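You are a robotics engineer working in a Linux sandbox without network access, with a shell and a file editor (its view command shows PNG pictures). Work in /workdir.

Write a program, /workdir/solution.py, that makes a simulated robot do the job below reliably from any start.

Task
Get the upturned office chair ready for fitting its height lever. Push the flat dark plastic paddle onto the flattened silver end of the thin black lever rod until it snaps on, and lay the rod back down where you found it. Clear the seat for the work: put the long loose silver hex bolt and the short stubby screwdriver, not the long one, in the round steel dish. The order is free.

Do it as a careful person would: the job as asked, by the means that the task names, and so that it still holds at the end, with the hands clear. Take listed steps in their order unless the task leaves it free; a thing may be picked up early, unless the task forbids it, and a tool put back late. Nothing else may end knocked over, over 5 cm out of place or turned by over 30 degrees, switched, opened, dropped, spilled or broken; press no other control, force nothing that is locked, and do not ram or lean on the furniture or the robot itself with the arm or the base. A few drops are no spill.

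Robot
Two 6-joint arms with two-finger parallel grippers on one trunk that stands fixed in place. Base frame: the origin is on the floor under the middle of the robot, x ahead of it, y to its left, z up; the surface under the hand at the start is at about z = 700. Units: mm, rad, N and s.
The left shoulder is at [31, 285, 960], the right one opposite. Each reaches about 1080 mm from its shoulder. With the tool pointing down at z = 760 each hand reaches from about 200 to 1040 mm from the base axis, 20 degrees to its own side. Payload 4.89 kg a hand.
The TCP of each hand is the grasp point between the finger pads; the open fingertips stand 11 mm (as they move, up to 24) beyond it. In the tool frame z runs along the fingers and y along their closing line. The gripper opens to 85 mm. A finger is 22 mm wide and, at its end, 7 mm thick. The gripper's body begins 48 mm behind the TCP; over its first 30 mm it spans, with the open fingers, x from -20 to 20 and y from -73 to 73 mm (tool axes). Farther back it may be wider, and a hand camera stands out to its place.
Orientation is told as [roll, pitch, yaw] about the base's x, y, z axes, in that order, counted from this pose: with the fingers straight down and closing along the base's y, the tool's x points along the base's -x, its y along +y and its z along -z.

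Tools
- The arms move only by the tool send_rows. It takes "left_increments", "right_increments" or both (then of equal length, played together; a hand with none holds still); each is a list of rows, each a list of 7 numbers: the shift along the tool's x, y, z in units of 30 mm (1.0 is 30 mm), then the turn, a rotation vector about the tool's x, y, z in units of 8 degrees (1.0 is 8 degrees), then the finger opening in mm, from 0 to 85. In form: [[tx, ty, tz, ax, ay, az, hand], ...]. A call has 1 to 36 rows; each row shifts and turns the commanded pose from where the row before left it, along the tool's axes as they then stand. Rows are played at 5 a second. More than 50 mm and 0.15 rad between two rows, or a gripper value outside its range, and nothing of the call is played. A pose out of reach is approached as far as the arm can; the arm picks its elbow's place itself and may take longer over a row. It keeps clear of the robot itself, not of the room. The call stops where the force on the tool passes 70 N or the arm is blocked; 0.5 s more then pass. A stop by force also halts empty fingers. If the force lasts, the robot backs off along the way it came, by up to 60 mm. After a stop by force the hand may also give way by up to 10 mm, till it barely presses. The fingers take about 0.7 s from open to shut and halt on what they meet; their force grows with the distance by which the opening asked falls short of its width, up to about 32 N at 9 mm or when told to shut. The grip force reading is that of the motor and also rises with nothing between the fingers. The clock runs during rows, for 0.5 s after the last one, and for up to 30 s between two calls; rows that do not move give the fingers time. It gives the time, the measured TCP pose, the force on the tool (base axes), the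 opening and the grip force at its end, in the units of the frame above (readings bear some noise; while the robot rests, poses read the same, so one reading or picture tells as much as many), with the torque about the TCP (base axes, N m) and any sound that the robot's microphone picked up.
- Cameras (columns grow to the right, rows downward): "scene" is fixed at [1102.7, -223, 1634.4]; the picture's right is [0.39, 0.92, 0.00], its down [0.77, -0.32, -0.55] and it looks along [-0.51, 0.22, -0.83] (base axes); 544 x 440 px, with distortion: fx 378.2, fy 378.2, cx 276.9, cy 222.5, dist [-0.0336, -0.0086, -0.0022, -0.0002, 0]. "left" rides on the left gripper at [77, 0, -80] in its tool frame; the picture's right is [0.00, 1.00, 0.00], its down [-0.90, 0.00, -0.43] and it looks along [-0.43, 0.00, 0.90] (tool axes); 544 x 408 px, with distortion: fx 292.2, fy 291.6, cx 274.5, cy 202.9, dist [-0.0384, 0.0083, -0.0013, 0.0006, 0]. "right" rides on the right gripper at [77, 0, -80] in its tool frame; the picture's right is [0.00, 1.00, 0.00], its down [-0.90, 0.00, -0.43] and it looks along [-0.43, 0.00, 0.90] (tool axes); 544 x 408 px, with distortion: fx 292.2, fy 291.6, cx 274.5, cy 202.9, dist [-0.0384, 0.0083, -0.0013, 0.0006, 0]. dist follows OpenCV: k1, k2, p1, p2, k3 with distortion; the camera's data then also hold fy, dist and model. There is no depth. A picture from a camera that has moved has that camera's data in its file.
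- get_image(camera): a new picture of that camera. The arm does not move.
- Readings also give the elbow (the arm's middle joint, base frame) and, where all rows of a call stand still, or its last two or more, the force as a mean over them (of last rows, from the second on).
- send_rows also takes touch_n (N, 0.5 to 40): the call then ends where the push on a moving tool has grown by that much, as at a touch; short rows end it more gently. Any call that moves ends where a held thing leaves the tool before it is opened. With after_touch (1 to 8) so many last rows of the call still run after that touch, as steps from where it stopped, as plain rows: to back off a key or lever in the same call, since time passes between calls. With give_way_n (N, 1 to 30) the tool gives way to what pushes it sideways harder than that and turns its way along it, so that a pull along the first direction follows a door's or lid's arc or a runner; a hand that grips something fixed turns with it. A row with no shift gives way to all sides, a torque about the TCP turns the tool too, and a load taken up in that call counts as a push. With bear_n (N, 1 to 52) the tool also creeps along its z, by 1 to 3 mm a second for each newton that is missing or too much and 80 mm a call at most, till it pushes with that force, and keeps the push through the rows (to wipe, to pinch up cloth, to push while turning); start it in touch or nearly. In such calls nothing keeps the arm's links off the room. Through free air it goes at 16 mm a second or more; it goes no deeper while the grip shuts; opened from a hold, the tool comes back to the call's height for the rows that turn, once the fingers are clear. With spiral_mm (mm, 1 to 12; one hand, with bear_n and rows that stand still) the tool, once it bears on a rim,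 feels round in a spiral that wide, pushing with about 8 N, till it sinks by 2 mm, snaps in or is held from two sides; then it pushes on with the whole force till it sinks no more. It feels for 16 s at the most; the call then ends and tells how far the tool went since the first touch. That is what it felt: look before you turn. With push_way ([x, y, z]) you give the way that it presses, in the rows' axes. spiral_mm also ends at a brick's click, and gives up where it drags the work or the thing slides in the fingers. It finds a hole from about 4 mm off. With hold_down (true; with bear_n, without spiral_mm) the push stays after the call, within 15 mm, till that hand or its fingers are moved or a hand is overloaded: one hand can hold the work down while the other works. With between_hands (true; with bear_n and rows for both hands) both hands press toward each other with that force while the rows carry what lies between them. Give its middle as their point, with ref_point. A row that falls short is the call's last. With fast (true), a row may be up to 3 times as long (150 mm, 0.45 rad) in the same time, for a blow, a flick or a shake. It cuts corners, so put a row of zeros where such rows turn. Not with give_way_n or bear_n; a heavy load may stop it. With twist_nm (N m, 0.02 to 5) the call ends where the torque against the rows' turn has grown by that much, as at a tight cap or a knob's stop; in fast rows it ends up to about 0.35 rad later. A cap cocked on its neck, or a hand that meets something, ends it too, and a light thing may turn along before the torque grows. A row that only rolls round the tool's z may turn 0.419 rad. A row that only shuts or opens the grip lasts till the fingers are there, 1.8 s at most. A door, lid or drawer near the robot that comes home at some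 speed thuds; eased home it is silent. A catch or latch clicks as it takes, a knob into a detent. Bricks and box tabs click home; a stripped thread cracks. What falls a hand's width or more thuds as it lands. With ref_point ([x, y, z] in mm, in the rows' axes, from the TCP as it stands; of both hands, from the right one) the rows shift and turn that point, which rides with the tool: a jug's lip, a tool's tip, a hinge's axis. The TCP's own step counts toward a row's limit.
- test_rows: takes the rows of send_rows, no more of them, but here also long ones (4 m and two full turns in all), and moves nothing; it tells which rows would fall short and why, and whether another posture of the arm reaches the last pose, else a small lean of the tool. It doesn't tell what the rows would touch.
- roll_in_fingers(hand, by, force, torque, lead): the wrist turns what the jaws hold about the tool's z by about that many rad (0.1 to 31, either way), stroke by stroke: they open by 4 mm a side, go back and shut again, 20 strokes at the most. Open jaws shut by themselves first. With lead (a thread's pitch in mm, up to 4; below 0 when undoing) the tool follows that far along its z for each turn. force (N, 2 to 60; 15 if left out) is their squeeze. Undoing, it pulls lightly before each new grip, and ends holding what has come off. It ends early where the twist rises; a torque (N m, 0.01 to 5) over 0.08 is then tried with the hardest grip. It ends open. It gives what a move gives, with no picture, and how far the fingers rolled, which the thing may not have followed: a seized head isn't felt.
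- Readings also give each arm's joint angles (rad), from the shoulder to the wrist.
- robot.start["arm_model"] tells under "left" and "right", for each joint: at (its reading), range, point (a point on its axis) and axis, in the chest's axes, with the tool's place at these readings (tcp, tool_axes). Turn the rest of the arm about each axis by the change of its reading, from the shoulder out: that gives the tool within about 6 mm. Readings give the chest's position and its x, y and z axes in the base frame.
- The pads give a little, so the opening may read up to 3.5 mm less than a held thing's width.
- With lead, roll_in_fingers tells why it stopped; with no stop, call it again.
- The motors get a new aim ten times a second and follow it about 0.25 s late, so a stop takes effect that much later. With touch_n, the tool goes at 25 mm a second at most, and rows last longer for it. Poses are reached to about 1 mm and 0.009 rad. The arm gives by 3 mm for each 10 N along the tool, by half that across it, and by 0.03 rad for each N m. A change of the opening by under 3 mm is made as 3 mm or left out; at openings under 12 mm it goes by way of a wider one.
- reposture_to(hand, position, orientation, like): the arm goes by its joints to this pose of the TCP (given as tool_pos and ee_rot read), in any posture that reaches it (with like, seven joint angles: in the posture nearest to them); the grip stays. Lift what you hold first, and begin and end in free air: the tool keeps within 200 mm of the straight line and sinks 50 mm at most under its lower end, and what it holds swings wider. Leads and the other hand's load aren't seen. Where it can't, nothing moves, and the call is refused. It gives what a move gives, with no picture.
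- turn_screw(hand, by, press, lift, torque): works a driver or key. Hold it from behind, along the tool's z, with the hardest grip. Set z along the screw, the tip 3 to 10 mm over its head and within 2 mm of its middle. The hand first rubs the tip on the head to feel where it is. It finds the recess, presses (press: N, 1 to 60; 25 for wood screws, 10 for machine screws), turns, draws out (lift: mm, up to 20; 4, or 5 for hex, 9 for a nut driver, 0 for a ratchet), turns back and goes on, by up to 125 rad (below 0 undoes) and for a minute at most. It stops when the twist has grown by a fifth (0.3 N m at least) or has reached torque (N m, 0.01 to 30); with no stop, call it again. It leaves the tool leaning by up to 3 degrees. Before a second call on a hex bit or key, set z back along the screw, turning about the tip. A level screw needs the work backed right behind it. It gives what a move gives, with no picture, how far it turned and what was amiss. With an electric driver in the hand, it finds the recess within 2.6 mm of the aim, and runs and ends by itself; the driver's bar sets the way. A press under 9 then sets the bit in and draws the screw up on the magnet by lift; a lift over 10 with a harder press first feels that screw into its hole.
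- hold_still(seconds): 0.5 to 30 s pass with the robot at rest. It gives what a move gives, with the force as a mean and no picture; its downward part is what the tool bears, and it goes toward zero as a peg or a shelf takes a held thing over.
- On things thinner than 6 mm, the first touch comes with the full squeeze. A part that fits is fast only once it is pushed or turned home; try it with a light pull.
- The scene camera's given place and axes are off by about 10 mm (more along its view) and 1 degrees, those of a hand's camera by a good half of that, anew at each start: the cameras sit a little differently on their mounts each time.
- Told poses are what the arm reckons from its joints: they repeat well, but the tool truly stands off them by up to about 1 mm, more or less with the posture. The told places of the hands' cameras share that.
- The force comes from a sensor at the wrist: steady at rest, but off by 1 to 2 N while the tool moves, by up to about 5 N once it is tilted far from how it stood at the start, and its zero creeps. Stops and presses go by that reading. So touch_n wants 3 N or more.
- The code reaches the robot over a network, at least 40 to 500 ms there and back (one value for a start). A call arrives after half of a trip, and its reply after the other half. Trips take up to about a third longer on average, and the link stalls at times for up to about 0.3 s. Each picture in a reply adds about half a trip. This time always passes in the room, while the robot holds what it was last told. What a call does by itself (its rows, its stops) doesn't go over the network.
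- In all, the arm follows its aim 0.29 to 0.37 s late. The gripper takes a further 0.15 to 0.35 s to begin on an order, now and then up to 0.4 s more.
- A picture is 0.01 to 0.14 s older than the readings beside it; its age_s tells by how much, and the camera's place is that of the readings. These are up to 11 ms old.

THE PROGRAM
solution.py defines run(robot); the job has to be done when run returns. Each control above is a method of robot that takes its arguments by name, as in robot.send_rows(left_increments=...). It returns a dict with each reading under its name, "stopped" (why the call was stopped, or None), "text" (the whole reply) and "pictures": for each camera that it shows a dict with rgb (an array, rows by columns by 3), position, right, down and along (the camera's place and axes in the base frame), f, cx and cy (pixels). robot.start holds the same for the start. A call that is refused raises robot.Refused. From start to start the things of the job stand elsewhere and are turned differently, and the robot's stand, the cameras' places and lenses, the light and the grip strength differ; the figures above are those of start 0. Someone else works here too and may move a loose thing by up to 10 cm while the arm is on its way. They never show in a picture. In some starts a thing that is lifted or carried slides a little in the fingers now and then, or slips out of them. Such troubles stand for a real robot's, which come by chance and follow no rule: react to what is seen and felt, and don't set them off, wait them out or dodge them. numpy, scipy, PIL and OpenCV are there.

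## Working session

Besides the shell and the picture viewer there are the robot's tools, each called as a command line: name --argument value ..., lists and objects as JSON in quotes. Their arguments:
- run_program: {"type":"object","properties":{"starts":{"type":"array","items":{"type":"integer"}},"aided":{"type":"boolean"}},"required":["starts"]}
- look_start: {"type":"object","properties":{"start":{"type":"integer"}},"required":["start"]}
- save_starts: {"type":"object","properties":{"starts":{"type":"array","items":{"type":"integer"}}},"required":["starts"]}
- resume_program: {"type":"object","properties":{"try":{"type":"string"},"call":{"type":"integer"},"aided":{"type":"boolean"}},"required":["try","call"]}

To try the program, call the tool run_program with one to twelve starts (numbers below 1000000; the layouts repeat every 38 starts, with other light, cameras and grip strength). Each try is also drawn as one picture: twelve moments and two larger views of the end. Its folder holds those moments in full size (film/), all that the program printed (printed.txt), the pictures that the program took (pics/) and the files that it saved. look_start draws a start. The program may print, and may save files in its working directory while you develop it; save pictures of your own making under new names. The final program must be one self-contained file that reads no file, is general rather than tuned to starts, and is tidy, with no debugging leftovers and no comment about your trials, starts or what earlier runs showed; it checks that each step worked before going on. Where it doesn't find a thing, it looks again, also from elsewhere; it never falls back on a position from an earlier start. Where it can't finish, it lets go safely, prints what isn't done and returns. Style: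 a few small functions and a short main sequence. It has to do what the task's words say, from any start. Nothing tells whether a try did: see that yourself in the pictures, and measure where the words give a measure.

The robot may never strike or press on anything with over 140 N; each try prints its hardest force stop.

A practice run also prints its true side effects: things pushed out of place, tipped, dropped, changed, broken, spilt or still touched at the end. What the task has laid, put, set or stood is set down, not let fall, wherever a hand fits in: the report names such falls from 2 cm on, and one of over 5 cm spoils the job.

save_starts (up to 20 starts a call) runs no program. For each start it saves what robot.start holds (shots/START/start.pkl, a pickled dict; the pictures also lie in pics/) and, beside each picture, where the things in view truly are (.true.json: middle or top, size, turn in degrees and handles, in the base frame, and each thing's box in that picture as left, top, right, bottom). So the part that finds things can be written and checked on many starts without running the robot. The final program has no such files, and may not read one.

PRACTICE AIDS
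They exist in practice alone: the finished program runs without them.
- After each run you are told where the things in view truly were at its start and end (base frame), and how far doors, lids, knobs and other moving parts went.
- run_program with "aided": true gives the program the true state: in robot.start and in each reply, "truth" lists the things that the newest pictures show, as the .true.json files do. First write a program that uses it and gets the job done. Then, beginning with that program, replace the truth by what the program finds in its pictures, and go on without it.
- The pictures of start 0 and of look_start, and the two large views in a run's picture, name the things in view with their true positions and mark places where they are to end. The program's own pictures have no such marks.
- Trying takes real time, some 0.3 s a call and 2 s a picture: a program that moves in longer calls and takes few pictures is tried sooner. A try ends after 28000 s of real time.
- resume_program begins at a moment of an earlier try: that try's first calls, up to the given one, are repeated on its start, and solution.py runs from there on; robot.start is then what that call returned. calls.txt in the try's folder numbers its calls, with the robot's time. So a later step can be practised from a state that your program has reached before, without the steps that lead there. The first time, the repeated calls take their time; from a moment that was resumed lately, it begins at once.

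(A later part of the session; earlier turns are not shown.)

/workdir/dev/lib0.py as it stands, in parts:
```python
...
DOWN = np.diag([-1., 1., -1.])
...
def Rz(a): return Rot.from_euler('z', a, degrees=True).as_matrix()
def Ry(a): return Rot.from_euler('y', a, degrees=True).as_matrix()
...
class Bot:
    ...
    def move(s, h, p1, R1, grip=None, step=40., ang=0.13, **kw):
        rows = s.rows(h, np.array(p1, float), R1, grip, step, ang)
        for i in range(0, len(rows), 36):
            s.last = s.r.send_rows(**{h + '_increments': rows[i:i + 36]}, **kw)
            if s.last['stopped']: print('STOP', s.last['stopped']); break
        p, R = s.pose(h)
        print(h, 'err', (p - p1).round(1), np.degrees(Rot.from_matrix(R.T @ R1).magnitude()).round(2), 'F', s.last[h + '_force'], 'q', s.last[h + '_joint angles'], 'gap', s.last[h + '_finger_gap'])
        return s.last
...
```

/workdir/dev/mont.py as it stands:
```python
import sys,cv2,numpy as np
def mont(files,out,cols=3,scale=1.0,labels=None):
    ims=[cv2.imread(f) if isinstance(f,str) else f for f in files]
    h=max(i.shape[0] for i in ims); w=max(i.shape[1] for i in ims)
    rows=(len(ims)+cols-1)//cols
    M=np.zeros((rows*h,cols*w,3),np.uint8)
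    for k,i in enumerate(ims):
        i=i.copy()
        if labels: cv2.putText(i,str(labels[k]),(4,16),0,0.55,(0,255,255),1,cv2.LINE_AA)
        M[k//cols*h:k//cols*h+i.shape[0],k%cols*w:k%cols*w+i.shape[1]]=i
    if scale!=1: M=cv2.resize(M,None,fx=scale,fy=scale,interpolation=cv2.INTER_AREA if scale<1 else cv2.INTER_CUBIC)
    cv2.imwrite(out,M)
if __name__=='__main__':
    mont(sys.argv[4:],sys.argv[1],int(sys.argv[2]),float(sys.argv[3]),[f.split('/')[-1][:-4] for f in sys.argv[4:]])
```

View /workdir/v/a.png

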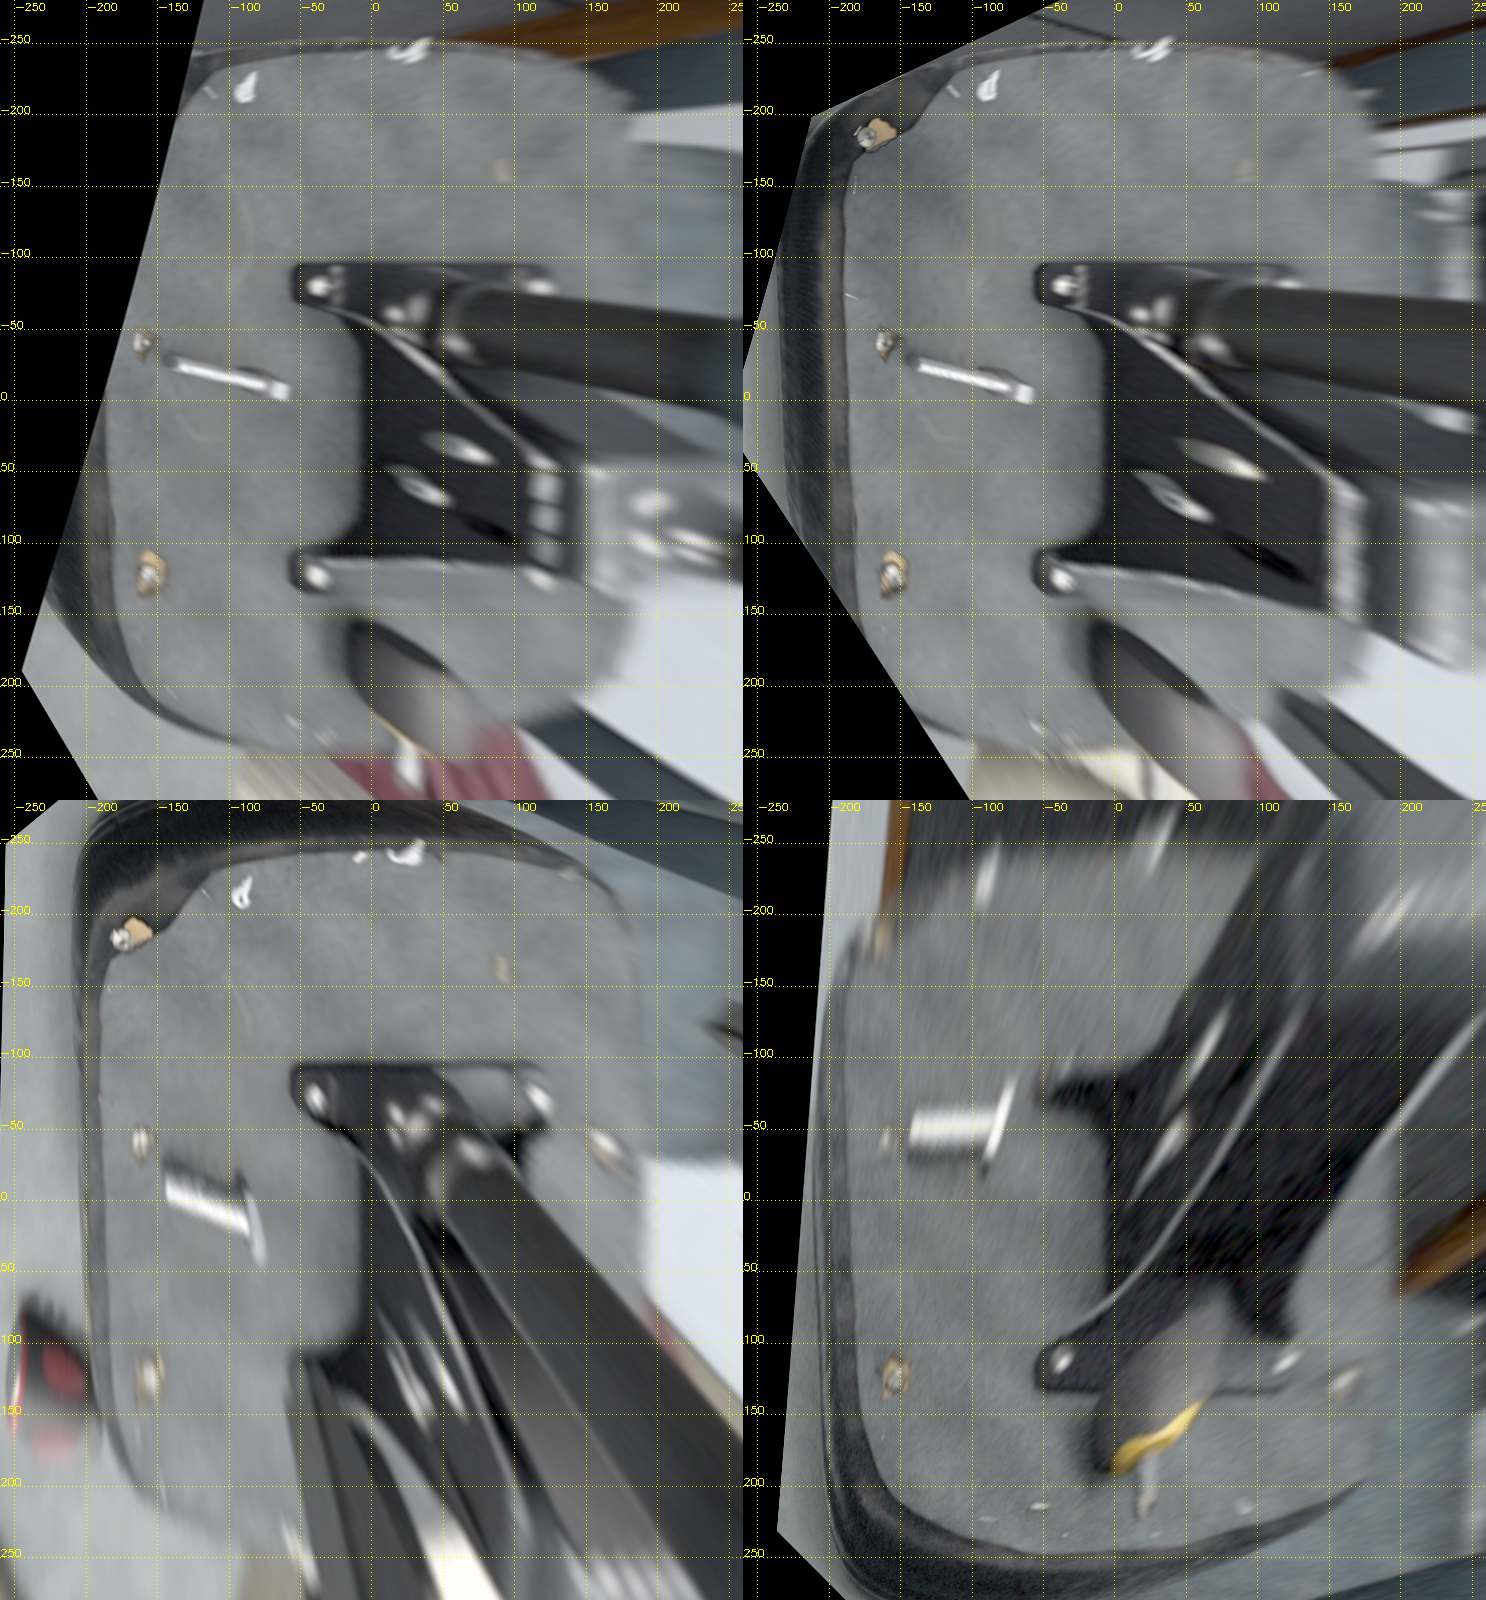

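View /workdir/v/b.png

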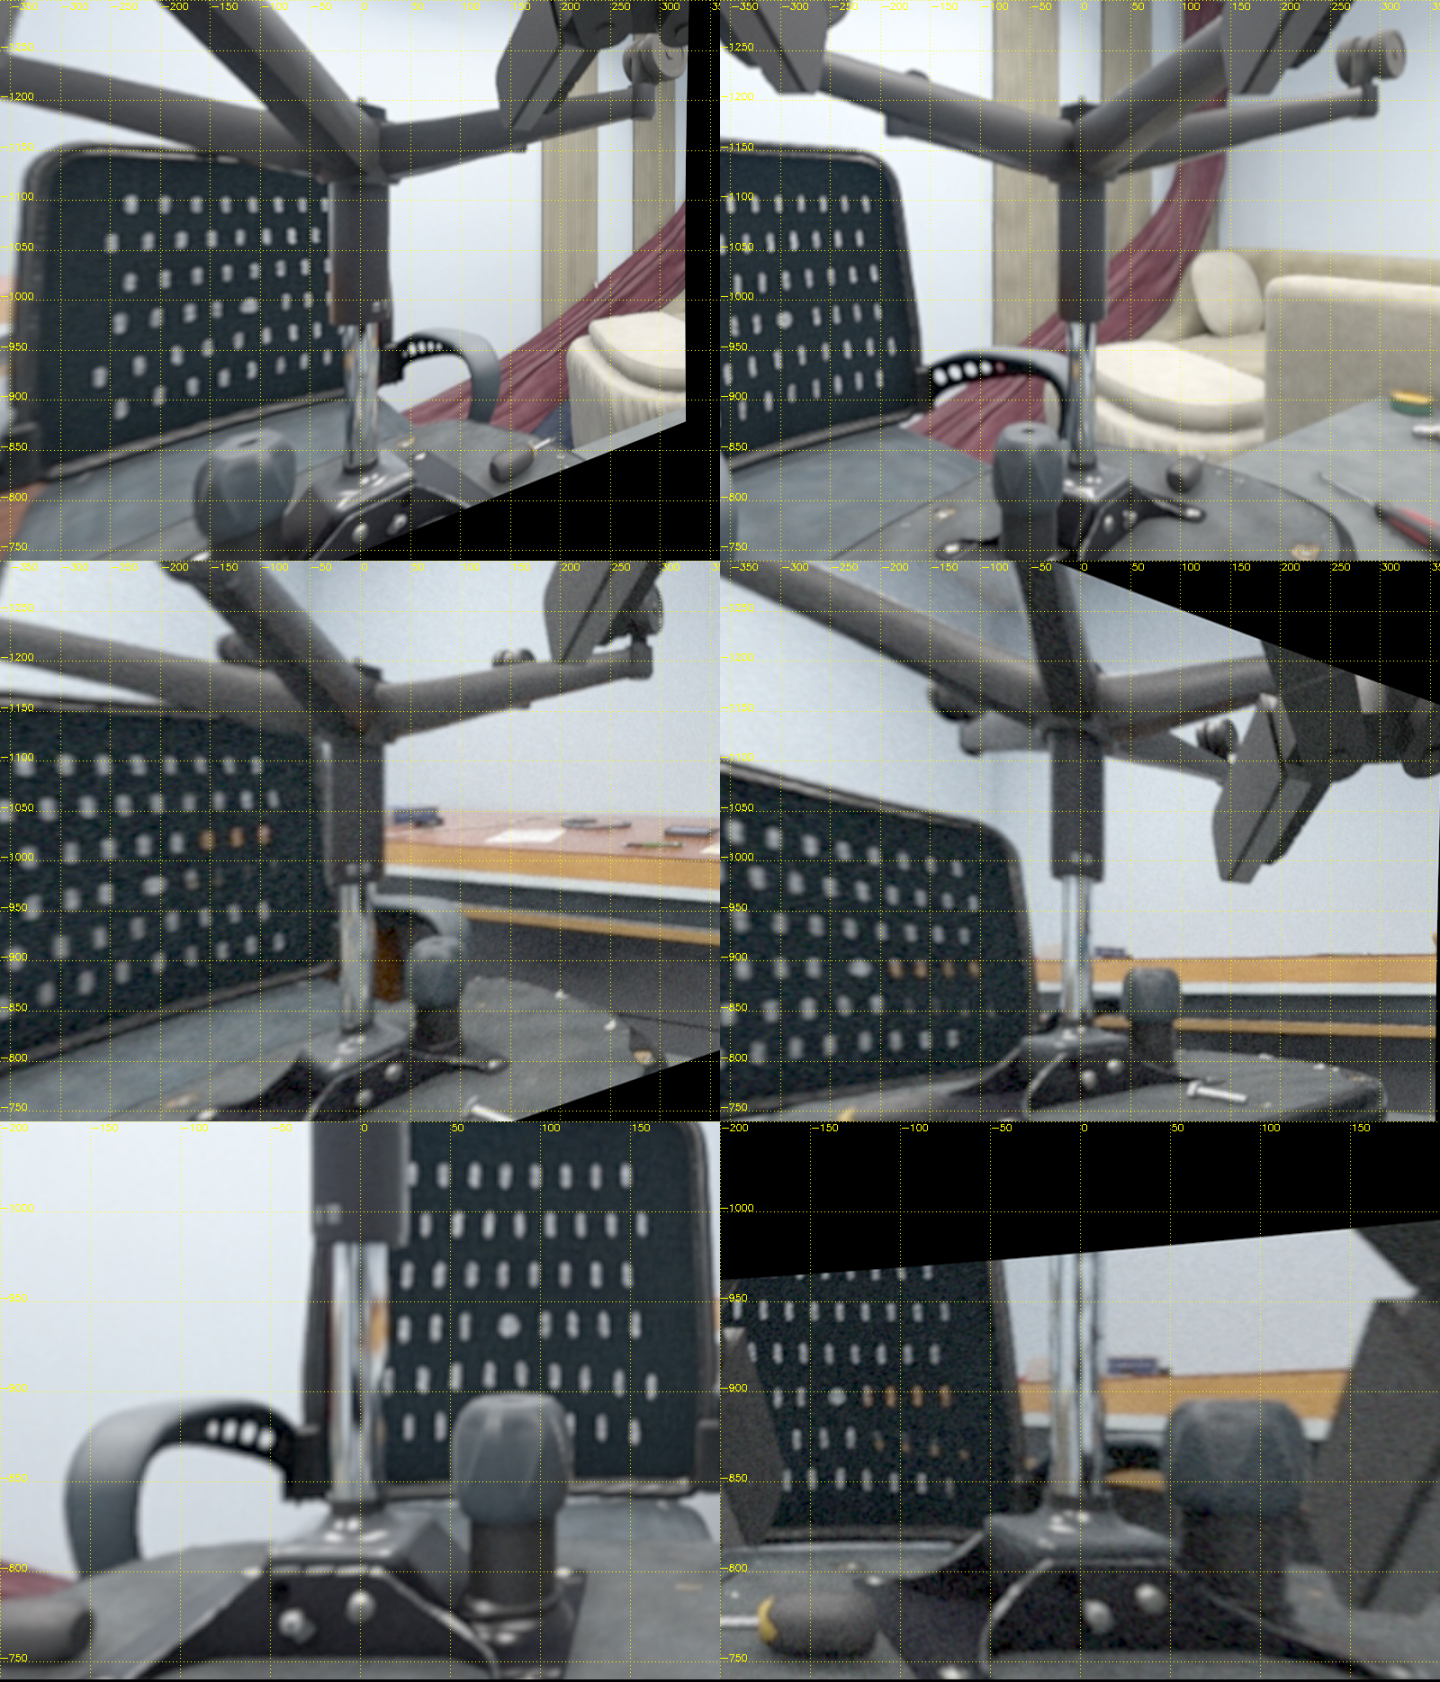

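```bash
cd /workdir; cat > dev/e3.py <<'E'
def run(robot):
    b = Bot(robot)
    def ori(yaw, tilt=0): return Rz(yaw) @ Ry(-tilt) @ DOWN
    pad = np.array([591, -200, 0.]); rod = np.array([536, -24, 0.])
    def log(tag):
        r = b.last
        print(tag, 'L', r['left_tool_pos'], r['left_force'], r['left_finger_gap'], 'R', r['right_tool_pos'], r['right_force'], r['right_finger_gap'], r['stopped'], {k: v for k, v in r.items() if 'sound' in k or 'hear' in k})
    b.move('right', pad + [-8, -100, 900], DOWN, 65)
    b.move('left', [550, 250, 900], ori(-90), 30)
    g = rod + [-20, 0, 0]
    b.move('left', g + [0, 0, 800], ori(-180))
    b.move('left', g + [0, 0, 740], ori(-180))
    b.move('left', g + [0, 0, 715], ori(-180), touch_n=4); print(b.last['text'])
    b.move('left', g + [0, 0, 726], ori(-180))
    b.move('left', g + [0, 0, 726], ori(-180), 0); b.last = robot.hold_still(seconds=1); log('rod gripped')
    robot.get_image(camera='left')
    b.move('left', g + [0, 0, 746], ori(-180)); b.last = robot.hold_still(seconds=1); log('lifted')
    robot.get_image(camera='left')
    g2 = g + [170, 0, 746]
    b.move('left', g2, ori(-180))
    gp = pad + [-12, 0, 0]
    b.move('right', gp + [0, 0, 760], DOWN)
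    b.move('right', gp + [0, 0, 723.5], DOWN)
    b.move('right', gp + [0, 0, 723.5], DOWN, 0); b.last = robot.hold_still(seconds=1); log('pad gripped')
    robot.get_image(camera='right')
    b.move('right', gp + [0, 0, 739.5], DOWN); b.last = robot.hold_still(seconds=1); log('lifted')
    robot.get_image(camera='right')
    tipx = rod[0] + 170 - 137
    p = np.array([tipx - 50.5 - 10, -24, 739.5])
    b.move('right', [p[0], -200, 739.5], DOWN)
    b.move('right', p, DOWN); b.move('right', p, DOWN)
    robot.get_image(camera='right'); robot.get_image(camera='scene')
    for i in range(24):
        b.last = robot.send_rows(right_increments=[[-3 / 30, 0, 0, 0, 0, 0, 0]]); log(f'in {3 * (i + 1) - 10}')
        if 'click' in b.last['text'] or 'snap' in b.last['text']: print(b.last['text'])
        if i in (5, 10): robot.get_image(camera='right')
        if b.last['right_force'][0] < -35 or b.last['right_force'][0] > 35: break
    robot.get_image(camera='right'); robot.get_image(camera='scene')
    print([t for t in b.last['truth'] if 'lever' in t['name']])
E
cat dev/lib0.py dev/e3.py > solution.py
```

```text
(no output)
```

run_program --starts '[3]' --aided true

```text
start 3: the program ran to its end; ended at 66 s after 54 calls; force stops 0; side effects: height lever was pushed out of place; lever paddle is still touched; height lever is still touched; picture: runs/006_start3/film.png
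truly, at the start (base frame, mm): height lever rod middle [536.0, -24.0, 708.0], turned -90.0 degrees; hex bolt middle [880.0, 380.0, 779.0], turned -39.0 degrees; steel parts dish middle [619.0, 180.0, 721.0], turned -49.0 degrees; stubby screwdriver middle [1011.0, 167.0, 786.0], turned 38.0 degrees; castor middle [843.0, 290.0, 1229.0], turned -90.0 degrees; third castor wheel middle [843.0, 287.0, 1245.0], turned to -0.0 degrees (shut 0.0, open 360.0); lever paddle middle [591.0, -200.0, 707.0], turned -90.0 degrees; sponge middle [745.0, -310.0, 716.0]; worn castor middle [941.0, -24.0, 1229.0], turned -90.0 degrees; worn castor wheel middle [941.0, -27.0, 1245.0], turned to -0.0 degrees (shut 0.0, open 360.0)
truly, at the end (base frame, mm): height lever rod middle [707.0, -23.0, 728.0], turned -90.0 degrees; hex bolt middle [880.0, 380.0, 779.0], turned -39.0 degrees; steel parts dish middle [619.0, 180.0, 721.0], turned -49.0 degrees; stubby screwdriver middle [1011.0, 167.0, 786.0], turned 38.0 degrees; lever paddle middle [521.0, -25.0, 723.0], turned -90.0 degrees; tool drawer middle [617.0, 164.0, 591.0], slid to 0.0 (shut 0.0, open 330.0); sponge middle [745.0, -310.0, 716.0]; cross-head screwdriver middle [1003.0, -194.0, 711.0], turned -22.0 degrees; parts drawer middle [617.0, -370.0, 591.0], slid to 0.0 (shut 0.0, open 330.0); near right plate screw middle [1060.0, 103.0, 767.0], turned -75.0 degrees
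truly, parts that move: third castor wheel turns from 0 (shut) to 360 (open) degrees: -0 at the start, -0 to -0 on the way, -0 at the end; worn castor wheel turns from 0 (shut) to 360 (open) degrees: -0 at the start, -0 to -0 on the way, -0 at the end; parts drawer slides from 0 (shut) to 330 (open) mm: 0 at the start, 0 to 0 on the way, 0 at the end; spare castor wheel turns from 0 (shut) to 360 (open) degrees: -0 at the start, -0 to -0 on the way, -0 at the end; tool drawer slides from 0 (shut) to 330 (open) mm: 0 at the start, 0 to 0 on the way, 0 at the end; lever keeper screw turns from 0 (shut) to 1080 (open) degrees: 0 at the start, 0 to 0 on the way, 0 at the end
0, 0.2] 46.1 None {}
in 2 L [686.4, -23.1, 746.7] [0.3, 0.2, -1.6] 7.9 R [510.0, -24.7, 739.6] [0.6, 0.1, 0.1] 46.1 None {}
in 5 L [686.4, -23.1, 746.7] [0.3, 0.2, -1.4] 7.9 R [510.0, -24.7, 739.6] [0.6, 0.0, 0.1] 46.1 None {}
in 8 L [686.4, -23.1, 746.7] [0.3, 0.4, -1.9] 7.9 R [510.0, -24.7, 739.6] [0.5, 0.1, 0.0] 46.1 None {}
in 11 L [686.4, -23.1, 746.7] [0.7, 0.3, -1.5] 7.9 R [510.0, -24.7, 739.6] [0.4, 0.1, 0.1] 46.1 None {}
in 14 L [686.4, -23.1, 746.7] [-0.1, 0.3, -1.4] 7.9 R [509.9, -24.7, 739.6] [0.5, 0.2, 0.0] 46.1 None {}
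in 17 L [686.4, -23.1, 746.7] [0.4, 0.0, -1.3] 7.9 R [510.0, -24.7, 739.6] [0.4, 0.1, 0.1] 46.1 None {}
in 20 L [686.4, -23.1, 746.7] [0.1, 0.5, -1.8] 7.9 R [509.9, -24.7, 739.6] [0.5, 0.1, 0.1] 46.1 None {}
in 23 L [686.4, -23.1, 746.7] [0.1, 0.1, -1.6] 7.9 R [510.0, -24.7, 739.6] [0.5, 0.1, 0.1] 46.1 None {}
in 26 L [686.4, -23.1, 746.7] [0.2, 0.4, -1.5] 7.9 R [510.0, -24.7, 739.6] [0.6, 0.1, 0.2] 46.1 None {}
in 29 L [686.4, -23.1, 746.7] [0.1, 0.2, -1.9] 7.9 R [510.0, -24.7, 739.6] [0.6, 0.1, 0.2] 46.1 None {}
in 32 L [686.4, -23.1, 746.7] [0.1, 0.0, -1.6] 7.9 R [509.9, -24.7, 739.6] [0.3, 0.1, 0.1] 46.1 None {}
in 35 L [686.4, -23.1, 746.7] [0.3, 0.4, -1.5] 7.9 R [510.0, -24.7, 739.6] [0.6, -0.1, 0.0] 46.1 None {}
in 38 L [686.4, -23.1, 746.7] [0.1, 0.2, -1.5] 7.9 R [509.9, -24.7, 739.6] [0.5, 0.1, 0.3] 46.1 None {}
in 41 L [686.4, -23.1, 746.7] [0.2, -0.1, -1.3] 7.9 R [510.0, -24.7, 739.6] [0.8, -0.2, 0.2] 46.1 None {}
in 44 L [686.4, -23.1, 746.7] [0.4, 0.5, -1.6] 7.9 R [509.9, -24.7, 739.6] [0.5, 0.1, 0.2] 46.1 None {}
in 47 L [686.4, -23.1, 746.7] [0.1, 0.1, -1.7] 7.9 R [510.0, -24.7, 739.6] [0.5, 0.2, 0.1] 46.1 None {}
in 50 L [686.4, -23.1, 746.7] [-0.1, 0.2, -1.7] 7.9 R [510.0, -24.7, 739.6] [0.6, 0.0, 0.1] 46.1 None {}
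in 53 L [686.4, -23.1, 746.7] [0.0, 0.2, -1.5] 7.9 R [510.0, -24.7, 739.6] [0.4, 0.3, 0.2] 46.1 None {}
in 56 L [686.4, -23.1, 746.7] [-0.1, 0.6, -1.5] 7.9 R [510.0, -24.7, 739.6] [0.6, 0.1, 0.1] 46.1 None {}
in 59 L [686.4, -23.1, 746.7] [0.1, 0.2, -1.4] 7.9 R [509.9, -24.7, 739.6] [0.5, 0.2, 0.2] 46.1 None {}
in 62 L [686.4, -23.1, 746.7] [0.0, 0.0, -1.7] 7.9 R [510.0, -24.7, 739.6] [0.5, 0.1, 0.1] 46.1 None {}
[{'name': 'height lever rod', 'centre': [707.0, -23.0, 728.0], 'size': [20.0, 20.0, 274.0], 'yaw': -90.0, 'tilt': 92, 'foot_top_z': [711.0, 745.0]}, {'name': 'lever paddle', 'centre': [521.0, -25.0, 723.0], 'size': [46.0, 14.0, 77.0], 'yaw': -90.0, 'tilt': 90, 'foot_top_z': [716.0, 730.0]}]
```

```bash
cd /workdir; D=$(ls -d runs/* | tail -1); echo $D; cut -c1-230 $D/printed.txt | grep -v '^\(chest\|.*_elbow\|.*_joint\|.*ft_torque\|.*ee_rot\)'; python3 dev/mont.py v/a.png 3 1 $(ls $D/pics/*.png | tail -n +4)
```

```text
runs/006_start3
right err [-0.2  0.5  0.2] 0.21 F [-0.2, 1.1, -0.1] q [-0.028, 0.244, 0.0, 1.955, 2.197, 1.567, -0.028] gap 65.2
left err [ 0.   0.1 -0.4] 0.16 F [-0.4, -0.1, 0.1] q [0.072, 0.206, 0.0, 2.007, 2.215, 1.571, -1.499] gap 30.4
left err [-0.1  0.2 -0.7] 0.15 F [-0.3, 0.3, -0.4] q [0.56, 0.595, 0.0, 1.737, 2.33, 1.571, -2.583] gap 30.4
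left err [0.1 0.3 0. ] 0.15 F [-0.3, 0.1, 0.0] q [0.559, 0.7, 0.0, 1.754, 2.454, 1.569, -2.583] gap 30.4
STOP stopped in row 1 (left hand): the force on the tool changed by as much as was asked; the commanded pose now lies on the row's line, as far along as the tool got
left err [0.5 0.  8.5] 0.09 F [-0.1, 0.1, 1.4] q [0.56, 0.731, 0.0, 1.756, 2.487, 1.571, -2.583] gap 30.4
time: 12.4
left_tool_pos: [516.5, -24.0, 723.5]
left_force: [-0.1, 0.1, 1.4]
left_finger_gap: 30.4
left_grip_force: 0.0
right_tool_pos: [583.4, -300.2, 900.2]
right_force: [0.1, 0.3, 0.4]
right_finger_gap: 65.2
right_grip_force: 0.0
left joints allow a turn about the tool's z of: [0.349, -5.585]
stopped in row 1 (left hand): the force on the tool changed by as much as was asked; the commanded pose now lies on the row's line, as far along as the tool got
left err [ 0.2 -0.2 -0.7] 0.38 F [-0.2, -0.1, 0.0] q [0.56, 0.728, 0.0, 1.756, 2.484, 1.571, -2.574] gap 30.4
left err [-0.4  0.6  0.6] 0.09 F [-0.1, 0.4, 0.0] q [0.559, 0.724, 0.0, 1.759, 2.484, 1.571, -2.585] gap 7.9
rod gripped L [515.6, -23.4, 726.6] [-0.1, -0.3, -0.1] 7.9 R [583.4, -300.1, 900.2] [0.1, 0.3, 0.1] 65.2 None {}
left err [-0.3 -0.6 -0.1] 0.09 F [-0.6, 0.0, -1.2] q [0.56, 0.689, 0.0, 1.752, 2.442, 1.571, -2.581] gap 7.9
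lifted L [515.7, -24.7, 745.7] [-0.4, 0.0, -1.4] 7.9 R [583.4, -300.2, 900.2] [0.0, 0.1, 0.3] 65.2 None {}
left err [0.8 1.1 0.2] 0.15 F [-0.1, 0.4, -1.7] q [0.44, 0.92, 0.0, 1.276, 2.194, 1.569, -2.704] gap 7.9
right err [-0.4 -0.1 -0.3] 0.0 F [-0.1, 0.0, 0.6] q [0.161, 0.55, 0.0, 1.979, 2.527, 1.571, 0.161] gap 65.2
right err [-0.3  0.1 -0.1] 0.16 F [0.7, 0.4, 0.2] q [0.161, 0.628, 0.0, 1.984, 2.611, 1.569, 0.161] gap 65.2
right err [ 0.2 -0.7  0.4] 0.37 F [-0.3, 0.4, 0.2] q [0.162, 0.627, 0.0, 1.986, 2.616, 1.576, 0.162] gap 46.1
pad gripped L [686.5, -23.0, 746.9] [0.3, 0.1, -1.5] 7.9 R [579.2, -200.7, 723.9] [-0.3, 0.3, 0.3] 46.1 None {}
right err [0.1 0.9 0.1] 0.26 F [0.1, 0.8, -0.9] q [0.161, 0.593, 0.0, 1.981, 2.573, 1.567, 0.161] gap 46.1
lifted L [686.5, -23.0, 746.9] [0.1, 0.2, -1.3] 7.9 R [579.2, -199.2, 739.6] [0.0, 0.7, -0.9] 46.1 None {}
right err [ 0.3 -0.8 -0.1] 0.16 F [0.6, 0.2, 0.1] q [0.182, 0.504, 0.0, 2.173, 2.676, 1.569, 0.182] gap 46.1
right err [ 0.   1.2 -0.7] 0.21 F [0.3, -0.2, 0.1] q [0.499, 0.644, 0.0, 1.878, 2.525, 1.571, 0.499] gap 46.1
right err [ 0.  -0.8  0.3] 0.41 F [0.4, -0.1, 0.5] q [0.497, 0.642, 0.0, 1.874, 2.51, 1.573, 0.497] gap 46.1
in -7 L [686.3, -23.1, 746.7] [0.1, 0.1, -1.1] 7.9 R [510.0, -24.7, 739.6] [0.6, 0.2, 0.1] 46.1 None {}
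in -4 L [686.4, -23.1, 746.7] [-0.1, 0.0, -1.5] 7.9 R [509.9, -24.6, 739.6] [0.6, 0.1, 0.1] 46.1 None {}
in -1 L [686.4, -23.1, 746.7] [0.0, 0.4, -1.2] 7.9 R [510.0, -24.7, 739.6] [0.5, 0.0, 0.2] 46.1 None {}
in 2 L [686.4, -23.1, 746.7] [0.3, 0.2, -1.6] 7.9 R [510.0, -24.7, 739.6] [0.6, 0.1, 0.1] 46.1 None {}
in 5 L [686.4, -23.1, 746.7] [0.3, 0.2, -1.4] 7.9 R [510.0, -24.7, 739.6] [0.6, 0.0, 0.1] 46.1 None {}
in 8 L [686.4, -23.1, 746.7] [0.3, 0.4, -1.9] 7.9 R [510.0, -24.7, 739.6] [0.5, 0.1, 0.0] 46.1 None {}
in 11 L [686.4, -23.1, 746.7] [0.7, 0.3, -1.5] 7.9 R [510.0, -24.7, 739.6] [0.4, 0.1, 0.1] 46.1 None {}
in 14 L [686.4, -23.1, 746.7] [-0.1, 0.3, -1.4] 7.9 R [509.9, -24.7, 739.6] [0.5, 0.2, 0.0] 46.1 None {}
in 17 L [686.4, -23.1, 746.7] [0.4, 0.0, -1.3] 7.9 R [510.0, -24.7, 739.6] [0.4, 0.1, 0.1] 46.1 None {}
in 20 L [686.4, -23.1, 746.7] [0.1, 0.5, -1.8] 7.9 R [509.9, -24.7, 739.6] [0.5, 0.1, 0.1] 46.1 None {}
in 23 L [686.4, -23.1, 746.7] [0.1, 0.1, -1.6] 7.9 R [510.0, -24.7, 739.6] [0.5, 0.1, 0.1] 46.1 None {}
in 26 L [686.4, -23.1, 746.7] [0.2, 0.4, -1.5] 7.9 R [510.0, -24.7, 739.6] [0.6, 0.1, 0.2] 46.1 None {}
in 29 L [686.4, -23.1, 746.7] [0.1, 0.2, -1.9] 7.9 R [510.0, -24.7, 739.6] [0.6, 0.1, 0.2] 46.1 None {}
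in 32 L [686.4, -23.1, 746.7] [0.1, 0.0, -1.6] 7.9 R [509.9, -24.7, 739.6] [0.3, 0.1, 0.1] 46.1 None {}
in 35 L [686.4, -23.1, 746.7] [0.3, 0.4, -1.5] 7.9 R [510.0, -24.7, 739.6] [0.6, -0.1, 0.0] 46.1 None {}
in 38 L [686.4, -23.1, 746.7] [0.1, 0.2, -1.5] 7.9 R [509.9, -24.7, 739.6] [0.5, 0.1, 0.3] 46.1 None {}
in 41 L [686.4, -23.1, 746.7] [0.2, -0.1, -1.3] 7.9 R [510.0, -24.7, 739.6] [0.8, -0.2, 0.2] 46.1 None {}
in 44 L [686.4, -23.1, 746.7] [0.4, 0.5, -1.6] 7.9 R [509.9, -24.7, 739.6] [0.5, 0.1, 0.2] 46.1 None {}
in 47 L [686.4, -23.1, 746.7] [0.1, 0.1, -1.7] 7.9 R [510.0, -24.7, 739.6] [0.5, 0.2, 0.1] 46.1 None {}
in 50 L [686.4, -23.1, 746.7] [-0.1, 0.2, -1.7] 7.9 R [510.0, -24.7, 739.6] [0.6, 0.0, 0.1] 46.1 None {}
in 53 L [686.4, -23.1, 746.7] [0.0, 0.2, -1.5] 7.9 R [510.0, -24.7, 739.6] [0.4, 0.3, 0.2] 46.1 None {}
in 56 L [686.4, -23.1, 746.7] [-0.1, 0.6, -1.5] 7.9 R [510.0, -24.7, 739.6] [0.6, 0.1, 0.1] 46.1 None {}
in 59 L [686.4, -23.1, 746.7] [0.1, 0.2, -1.4] 7.9 R [509.9, -24.7, 739.6] [0.5, 0.2, 0.2] 46.1 None {}
in 62 L [686.4, -23.1, 746.7] [0.0, 0.0, -1.7] 7.9 R [510.0, -24.7, 739.6] [0.5, 0.1, 0.1] 46.1 None {}
[{'name': 'height lever rod', 'centre': [707.0, -23.0, 728.0], 'size': [20.0, 20.0, 274.0], 'yaw': -90.0, 'tilt': 92, 'foot_top_z': [711.0, 745.0]}, {'name': 'lever paddle', 'centre': [521.0, -25.0, 723.0], 'size': [46.0, 14.0, 77
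```

View /workdir/v/a.png

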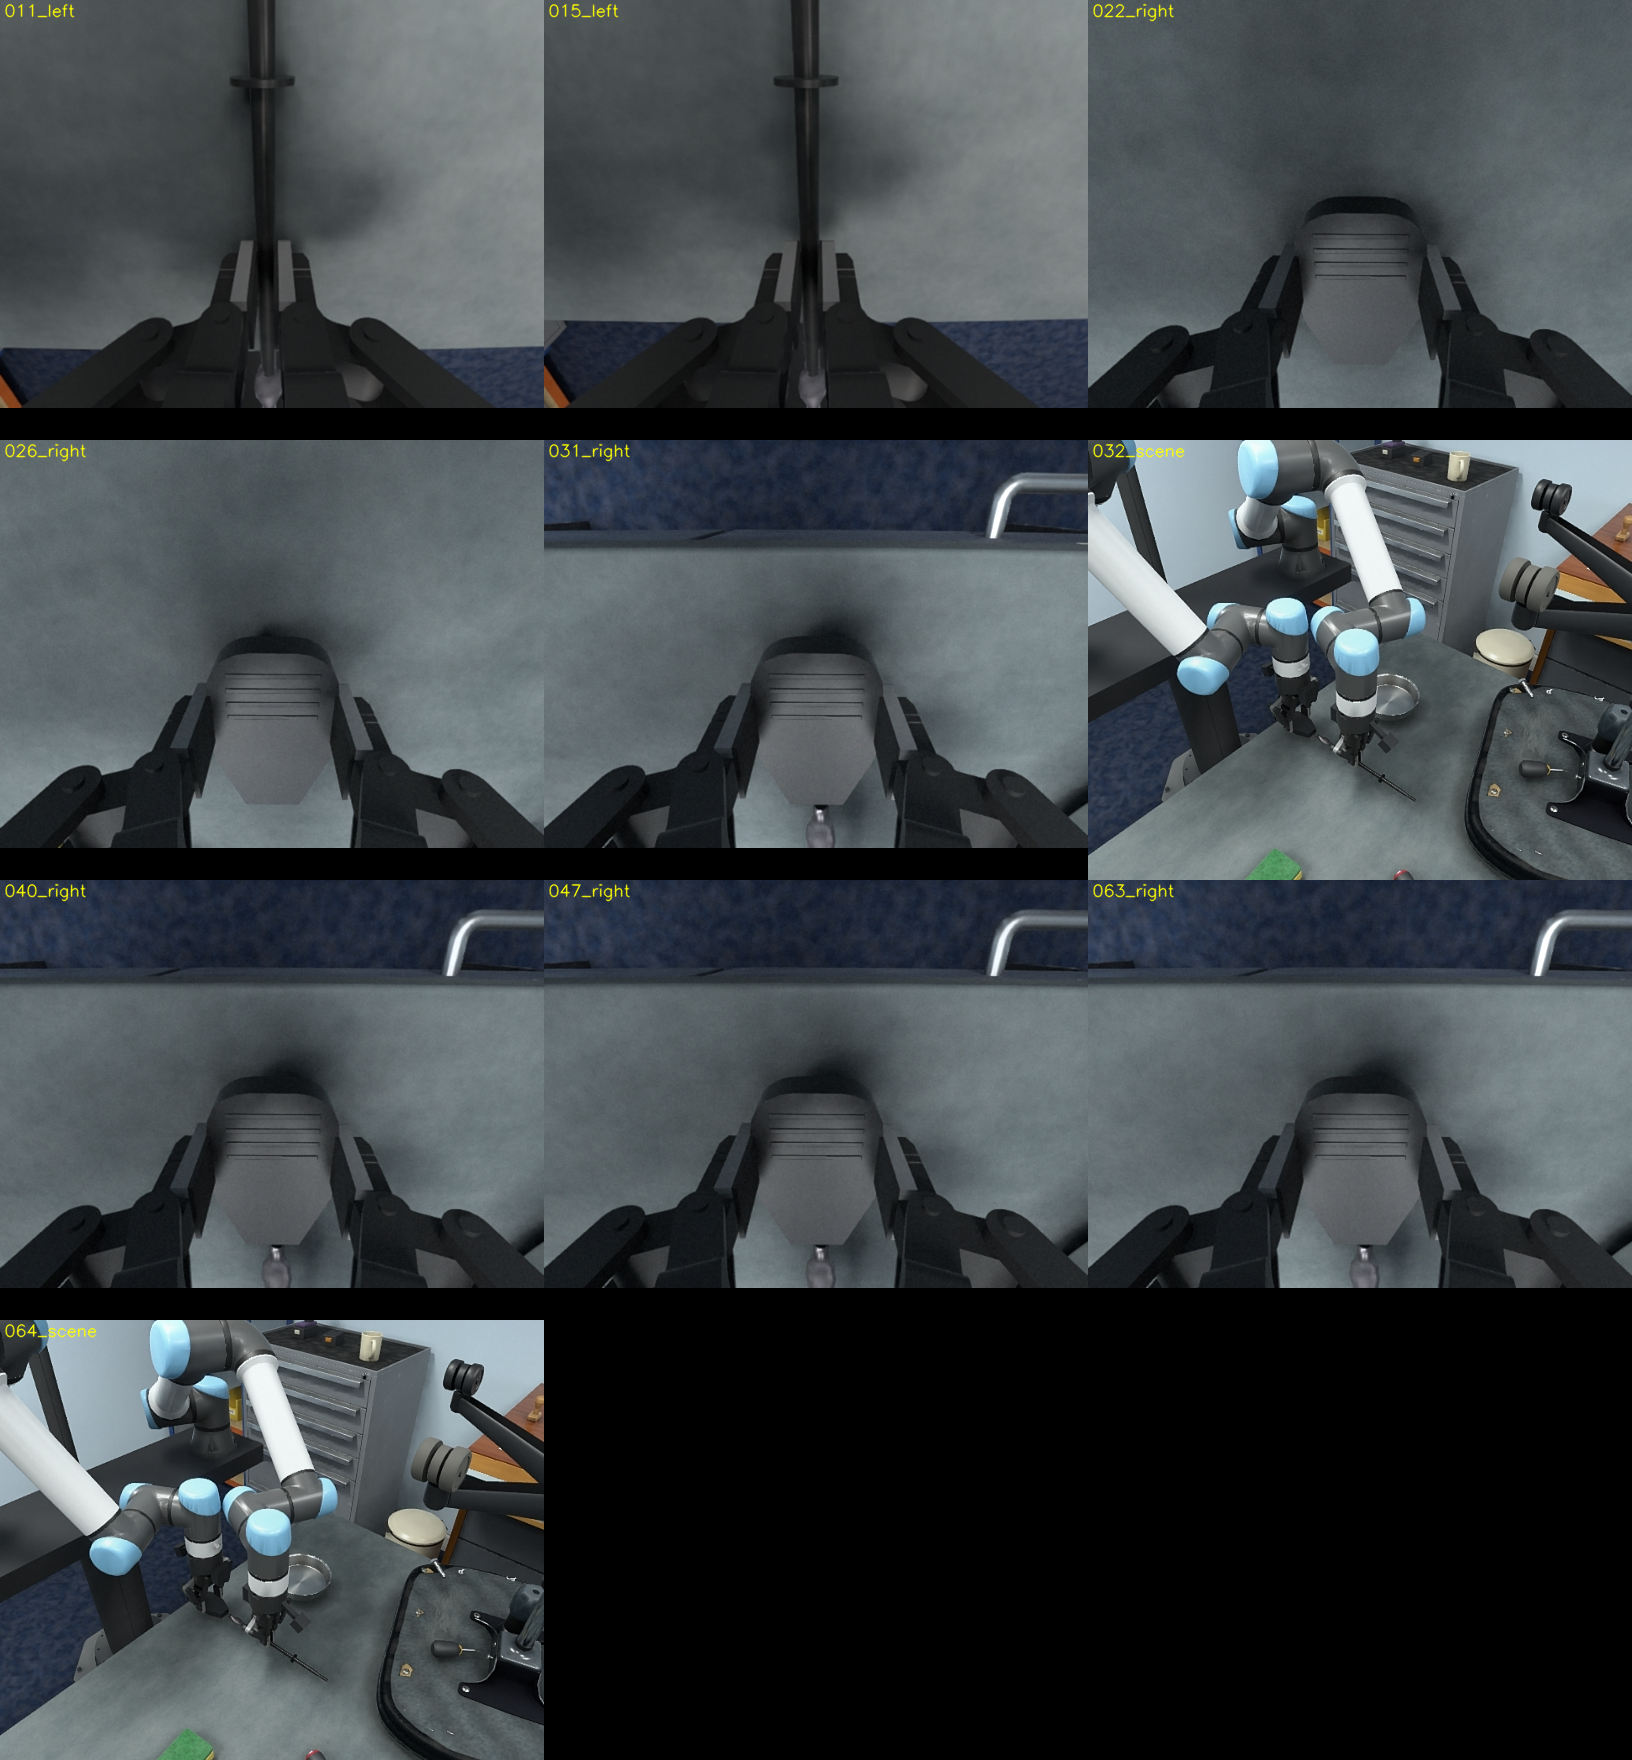

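```bash
cd /workdir; python3 - <<'E'
s=open('dev/e3.py').read()
s=s[:s.index("    gp = pad")]+'''
    R = ori(0, 20)
    gp = pad + [-12, 0, 0]
    tips = R[:, 2] * 21.8
    z = 701.5 + 11 * np.sin(np.radians(20)) - tips[2]
    gp = gp - [tips[0], 0, 0]
    b.move('right', gp + [0, 0, 760], R)
    b.move('right', gp + [0, 0, z], R)
    b.move('right', gp + [0, 0, z], R, 0); b.last = robot.hold_still(seconds=1); log('pad gripped')
    robot.get_image(camera='right')
    b.move('right', gp + [0, 0, z + 16], R); b.last = robot.hold_still(seconds=1); log('lifted')
    tipx = rod[0] + 170 - 137
    p = np.array([tipx - 50.5 - tips[0] - 10, -24, z + 16])
    b.move('right', [p[0], -200, p[2]], R)
    b.move('right', p, R)
    r = robot.get_image(camera='right'); robot.get_image(camera='scene')
    print([t for t in r['truth'] if 'lever' in t['name']])
    d = R.T @ [1, 0, 0]
    print(robot.test_rows(right_increments=[[*(d * 10 / 30), 0, 0, 0, 0]] * 12)['text'])
    for i in range(24):
        b.last = robot.send_rows(right_increments=[[*(d * 3 / 30), 0, 0, 0, 0]]); log(f'in {3 * (i + 1) - 10}')
        print(b.last['text'].split('chest axes')[1].split('\\n')[1:])
        if i in (5, 10): robot.get_image(camera='right')
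        if abs(b.last['right_force'][0]) > 35: break
    r = robot.get_image(camera='right'); robot.get_image(camera='scene')
    print([t for t in r['truth'] if 'lever' in t['name']])
'''
open('dev/e3.py','w').write(s)
E
cat dev/lib0.py dev/e3.py > solution.py
```

```text
(no output)
```

run_program --starts '[3]' --aided true

```text
start 3: the program ran to its end; ended at 64 s after 53 calls; force stops 0; side effects: height lever was pushed out of place; lever paddle is still touched; height lever is still touched; picture: runs/007_start3/film.png
truly, at the start (base frame, mm): height lever rod middle [536.0, -24.0, 708.0], turned -90.0 degrees; hex bolt middle [880.0, 380.0, 779.0], turned -39.0 degrees; steel parts dish middle [619.0, 180.0, 721.0], turned -49.0 degrees; stubby screwdriver middle [1011.0, 167.0, 786.0], turned 38.0 degrees; castor middle [843.0, 290.0, 1229.0], turned -90.0 degrees; third castor wheel middle [843.0, 287.0, 1245.0], turned to -0.0 degrees (shut 0.0, open 360.0); lever paddle middle [591.0, -200.0, 707.0], turned -90.0 degrees; sponge middle [745.0, -310.0, 716.0]; worn castor middle [941.0, -24.0, 1229.0], turned -90.0 degrees; worn castor wheel middle [941.0, -27.0, 1245.0], turned to -0.0 degrees (shut 0.0, open 360.0)
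truly, at the end (base frame, mm): height lever rod middle [743.0, -22.0, 735.0], turned -90.0 degrees; hex bolt middle [880.0, 380.0, 779.0], turned -39.0 degrees; steel parts dish middle [619.0, 180.0, 721.0], turned -49.0 degrees; stubby screwdriver middle [1011.0, 167.0, 786.0], turned 38.0 degrees; lever paddle middle [583.0, -23.0, 722.0], turned -90.0 degrees; sponge middle [745.0, -310.0, 716.0]; cross-head screwdriver middle [1003.0, -194.0, 711.0], turned -22.0 degrees; near right plate screw middle [1060.0, 103.0, 767.0], turned -75.0 degrees; near left plate screw middle [1007.0, 296.0, 767.0], turned -75.0 degrees
truly, parts that move: third castor wheel turns from 0 (shut) to 360 (open) degrees: -0 at the start, -0 to -0 on the way, -0 at the end; worn castor wheel turns from 0 (shut) to 360 (open) degrees: -0 at the start, -0 to -0 on the way, -0 at the end; parts drawer slides from 0 (shut) to 330 (open) mm: 0 at the start, 0 to 0 on the way, 0 at the end; spare castor wheel turns from 0 (shut) to 360 (open) degrees: -0 at the start, -0 to -0 on the way, -0 at the end; tool drawer slides from 0 (shut) to 330 (open) mm: 0 at the start, 0 to 0 on the way, 0 at the end; lever keeper screw turns from 0 (shut) to 1080 (open) degrees: 0 at the start, 0 to 0 on the way, 0 at the end
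one {}
[]
in 5 L [686.4, -23.0, 746.6] [-0.1, 0.1, -0.8] 7.9 R [517.1, -23.8, 741.6] [-0.2, 0.6, 0.7] 46.1 None {}
[]
in 8 L [686.4, -23.0, 746.6] [0.2, -0.2, -1.1] 7.9 R [519.3, -23.4, 741.3] [-0.4, 0.3, 1.3] 46.1 None {}
[]
in 11 L [686.4, -23.0, 746.6] [0.1, 0.0, -1.0] 7.9 R [522.2, -23.5, 741.2] [0.0, 0.4, 0.6] 46.1 None {}
[]
in 14 L [686.4, -23.0, 746.6] [0.5, 0.0, -1.2] 7.9 R [525.2, -23.4, 741.1] [0.1, 0.5, 0.4] 46.1 None {}
[]
in 17 L [687.1, -22.8, 747.1] [1.7, 0.0, -0.7] 7.9 R [528.1, -23.7, 741.6] [-1.2, 0.3, 0.0] 46.1 None {}
[]
in 20 L [688.3, -22.6, 747.0] [6.3, 0.6, -1.4] 7.9 R [530.1, -22.8, 741.4] [-6.5, -0.3, 0.5] 46.1 None {}
[]
in 23 L [689.4, -22.4, 747.3] [9.5, 0.3, -2.1] 7.9 R [531.2, -23.1, 741.1] [-9.7, 0.4, 1.0] 46.1 None {}
[]
in 26 L [691.2, -22.1, 747.6] [13.6, -0.2, -2.6] 7.9 R [533.3, -22.8, 741.1] [-14.6, 0.7, 1.8] 46.1 None {}
[]
in 29 L [692.5, -22.0, 748.4] [17.1, -0.3, -2.6] 7.9 R [534.6, -22.9, 741.4] [-17.8, 0.8, 1.5] 46.1 None {}
[]
in 32 L [693.9, -22.1, 748.8] [21.1, -0.4, -2.7] 7.9 R [536.3, -22.6, 741.2] [-22.2, 0.7, 2.0] 46.1 None {}
[]
in 35 L [694.9, -21.8, 749.4] [24.1, -0.5, -2.1] 7.9 R [538.2, -22.4, 739.9] [-24.6, 1.2, 1.1] 46.1 None {}
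[]
in 38 L [695.8, -21.8, 750.0] [26.6, -0.4, -1.9] 7.9 R [540.0, -22.6, 740.0] [-27.2, 0.9, 0.7] 46.1 None {}
[]
in 41 L [695.7, -21.8, 749.9] [26.2, -0.3, -2.1] 7.9 R [543.6, -22.6, 739.9] [-26.9, 0.7, 0.6] 46.1 None {}
[]
in 44 L [695.8, -21.7, 749.8] [26.6, -0.2, -1.9] 7.9 R [546.7, -22.2, 740.1] [-27.4, 0.8, 0.9] 46.1 None {}
[]
in 47 L [695.8, -21.7, 749.8] [27.0, -0.3, -2.0] 7.9 R [549.2, -22.4, 740.4] [-27.3, 0.7, 1.6] 46.1 None {}
[]
in 50 L [695.7, -21.8, 749.5] [26.2, -0.5, -2.7] 7.9 R [552.6, -22.7, 740.2] [-27.0, 1.1, 1.5] 46.1 None {}
[]
in 53 L [695.7, -21.8, 749.6] [26.8, -0.5, -2.7] 7.9 R [554.9, -22.8, 740.5] [-26.8, 0.8, 1.4] 46.1 None {}
[]
in 56 L [695.7, -21.8, 749.7] [26.4, -0.9, -2.3] 7.9 R [558.7, -22.8, 740.9] [-27.0, 1.1, 1.5] 46.1 None {}
[]
in 59 L [695.9, -21.6, 749.4] [27.0, -0.6, -3.5] 7.9 R [561.9, -22.4, 740.5] [-27.8, 0.7, 1.7] 46.1 None {}
[]
in 62 L [695.8, -21.5, 749.2] [26.8, -0.7, -3.2] 7.9 R [564.4, -22.5, 740.5] [-27.5, 0.6, 1.9] 46.1 None {}
[]
[{'name': 'height lever rod', 'centre': [743.0, -22.0, 735.0], 'size': [20.0, 20.0, 274.0], 'yaw': -90.0, 'tilt': 96, 'foot_top_z': [709.0, 761.0]}, {'name': 'lever paddle', 'centre': [583.0, -23.0, 722.0], 'size': [46.0, 14.0, 77.0], 'yaw': -90.0, 'tilt': 89, 'foot_top_z': [714.0, 730.0]}]
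```

```bash
cd /workdir; D=$(ls -d runs/* | tail -1); echo $D; grep -A14 "^pad gripped" $D/printed.txt | cut -c1-600 ; python3 dev/mont.py v/a.png 3 0.8 $(ls $D/pics/*.png | tail -n 6)
```

```text
runs/007_start3
pad gripped L [686.4, -23.0, 746.6] [0.2, 0.0, -1.3] 7.9 R [572.1, -200.3, 725.4] [0.5, 0.6, 0.8] 46.1 None {}
right err [0.2 0.5 0.1] 0.36 F [-0.1, 0.5, -0.3] q [0.195, 0.614, 0.0, 2.203, 3.159, 1.642, 0.185] gap 46.1
lifted L [686.4, -23.0, 746.6] [0.0, 0.2, -1.1] 7.9 R [571.6, -199.4, 741.6] [-0.2, 0.5, -0.2] 46.1 None {}
right err [-0.6 -1.   0.4] 0.38 F [0.4, 0.5, 0.3] q [0.223, 0.56, 0.0, 2.384, 3.29, 1.644, 0.204] gap 46.1
right err [0.5 0.6 0.1] 0.26 F [0.1, 0.1, 0.7] q [0.583, 0.656, 0.0, 2.056, 3.009, 1.763, 0.559] gap 46.1
[{'name': 'height lever rod', 'centre': [707.0, -23.0, 728.0], 'size': [20.0, 20.0, 274.0], 'yaw': -90.0, 'tilt': 92, 'foot_top_z': [711.0, 745.0]}, {'name': 'lever paddle', 'centre': [521.0, -24.0, 723.0], 'size': [46.0, 14.0, 77.0], 'yaw': -90.0, 'tilt': 90, 'foot_top_z': [716.0, 731.0]}]
right hand would fall short: row 10, 11, 12 (row 10: the arm would meet the other arm; short by 5.0 mm and 0.0 rad; no clear posture reaches the last pose from here; it does with the tool turned by [0.175, 0.192, 0.07] rad about the base axes)
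in -7 L [686.4, -22.9, 746.6] [-0.1, -0.1, -1.2] 7.9 R [504.6, -23.7, 741.8] [0.8, 0.6, 0.7] 46.1 None {}
[]
in -4 L [686.4, -22.9, 746.6] [0.0, 0.1, -1.3] 7.9 R [507.3, -24.0, 741.8] [0.2, 0.3, 0.6] 46.1 None {}
[]
in -1 L [686.4, -23.0, 746.5] [0.3, -0.1, -1.4] 7.9 R [511.2, -23.4, 741.4] [-0.3, 1.0, 0.5] 46.1 None {}
[]
in 2 L [686.4, -23.0, 746.6] [0.0, -0.4, -1.3] 7.9 R [514.1, -23.6, 741.4] [-0.6, 0.4, 0.8] 46.1 None {}
[]
```

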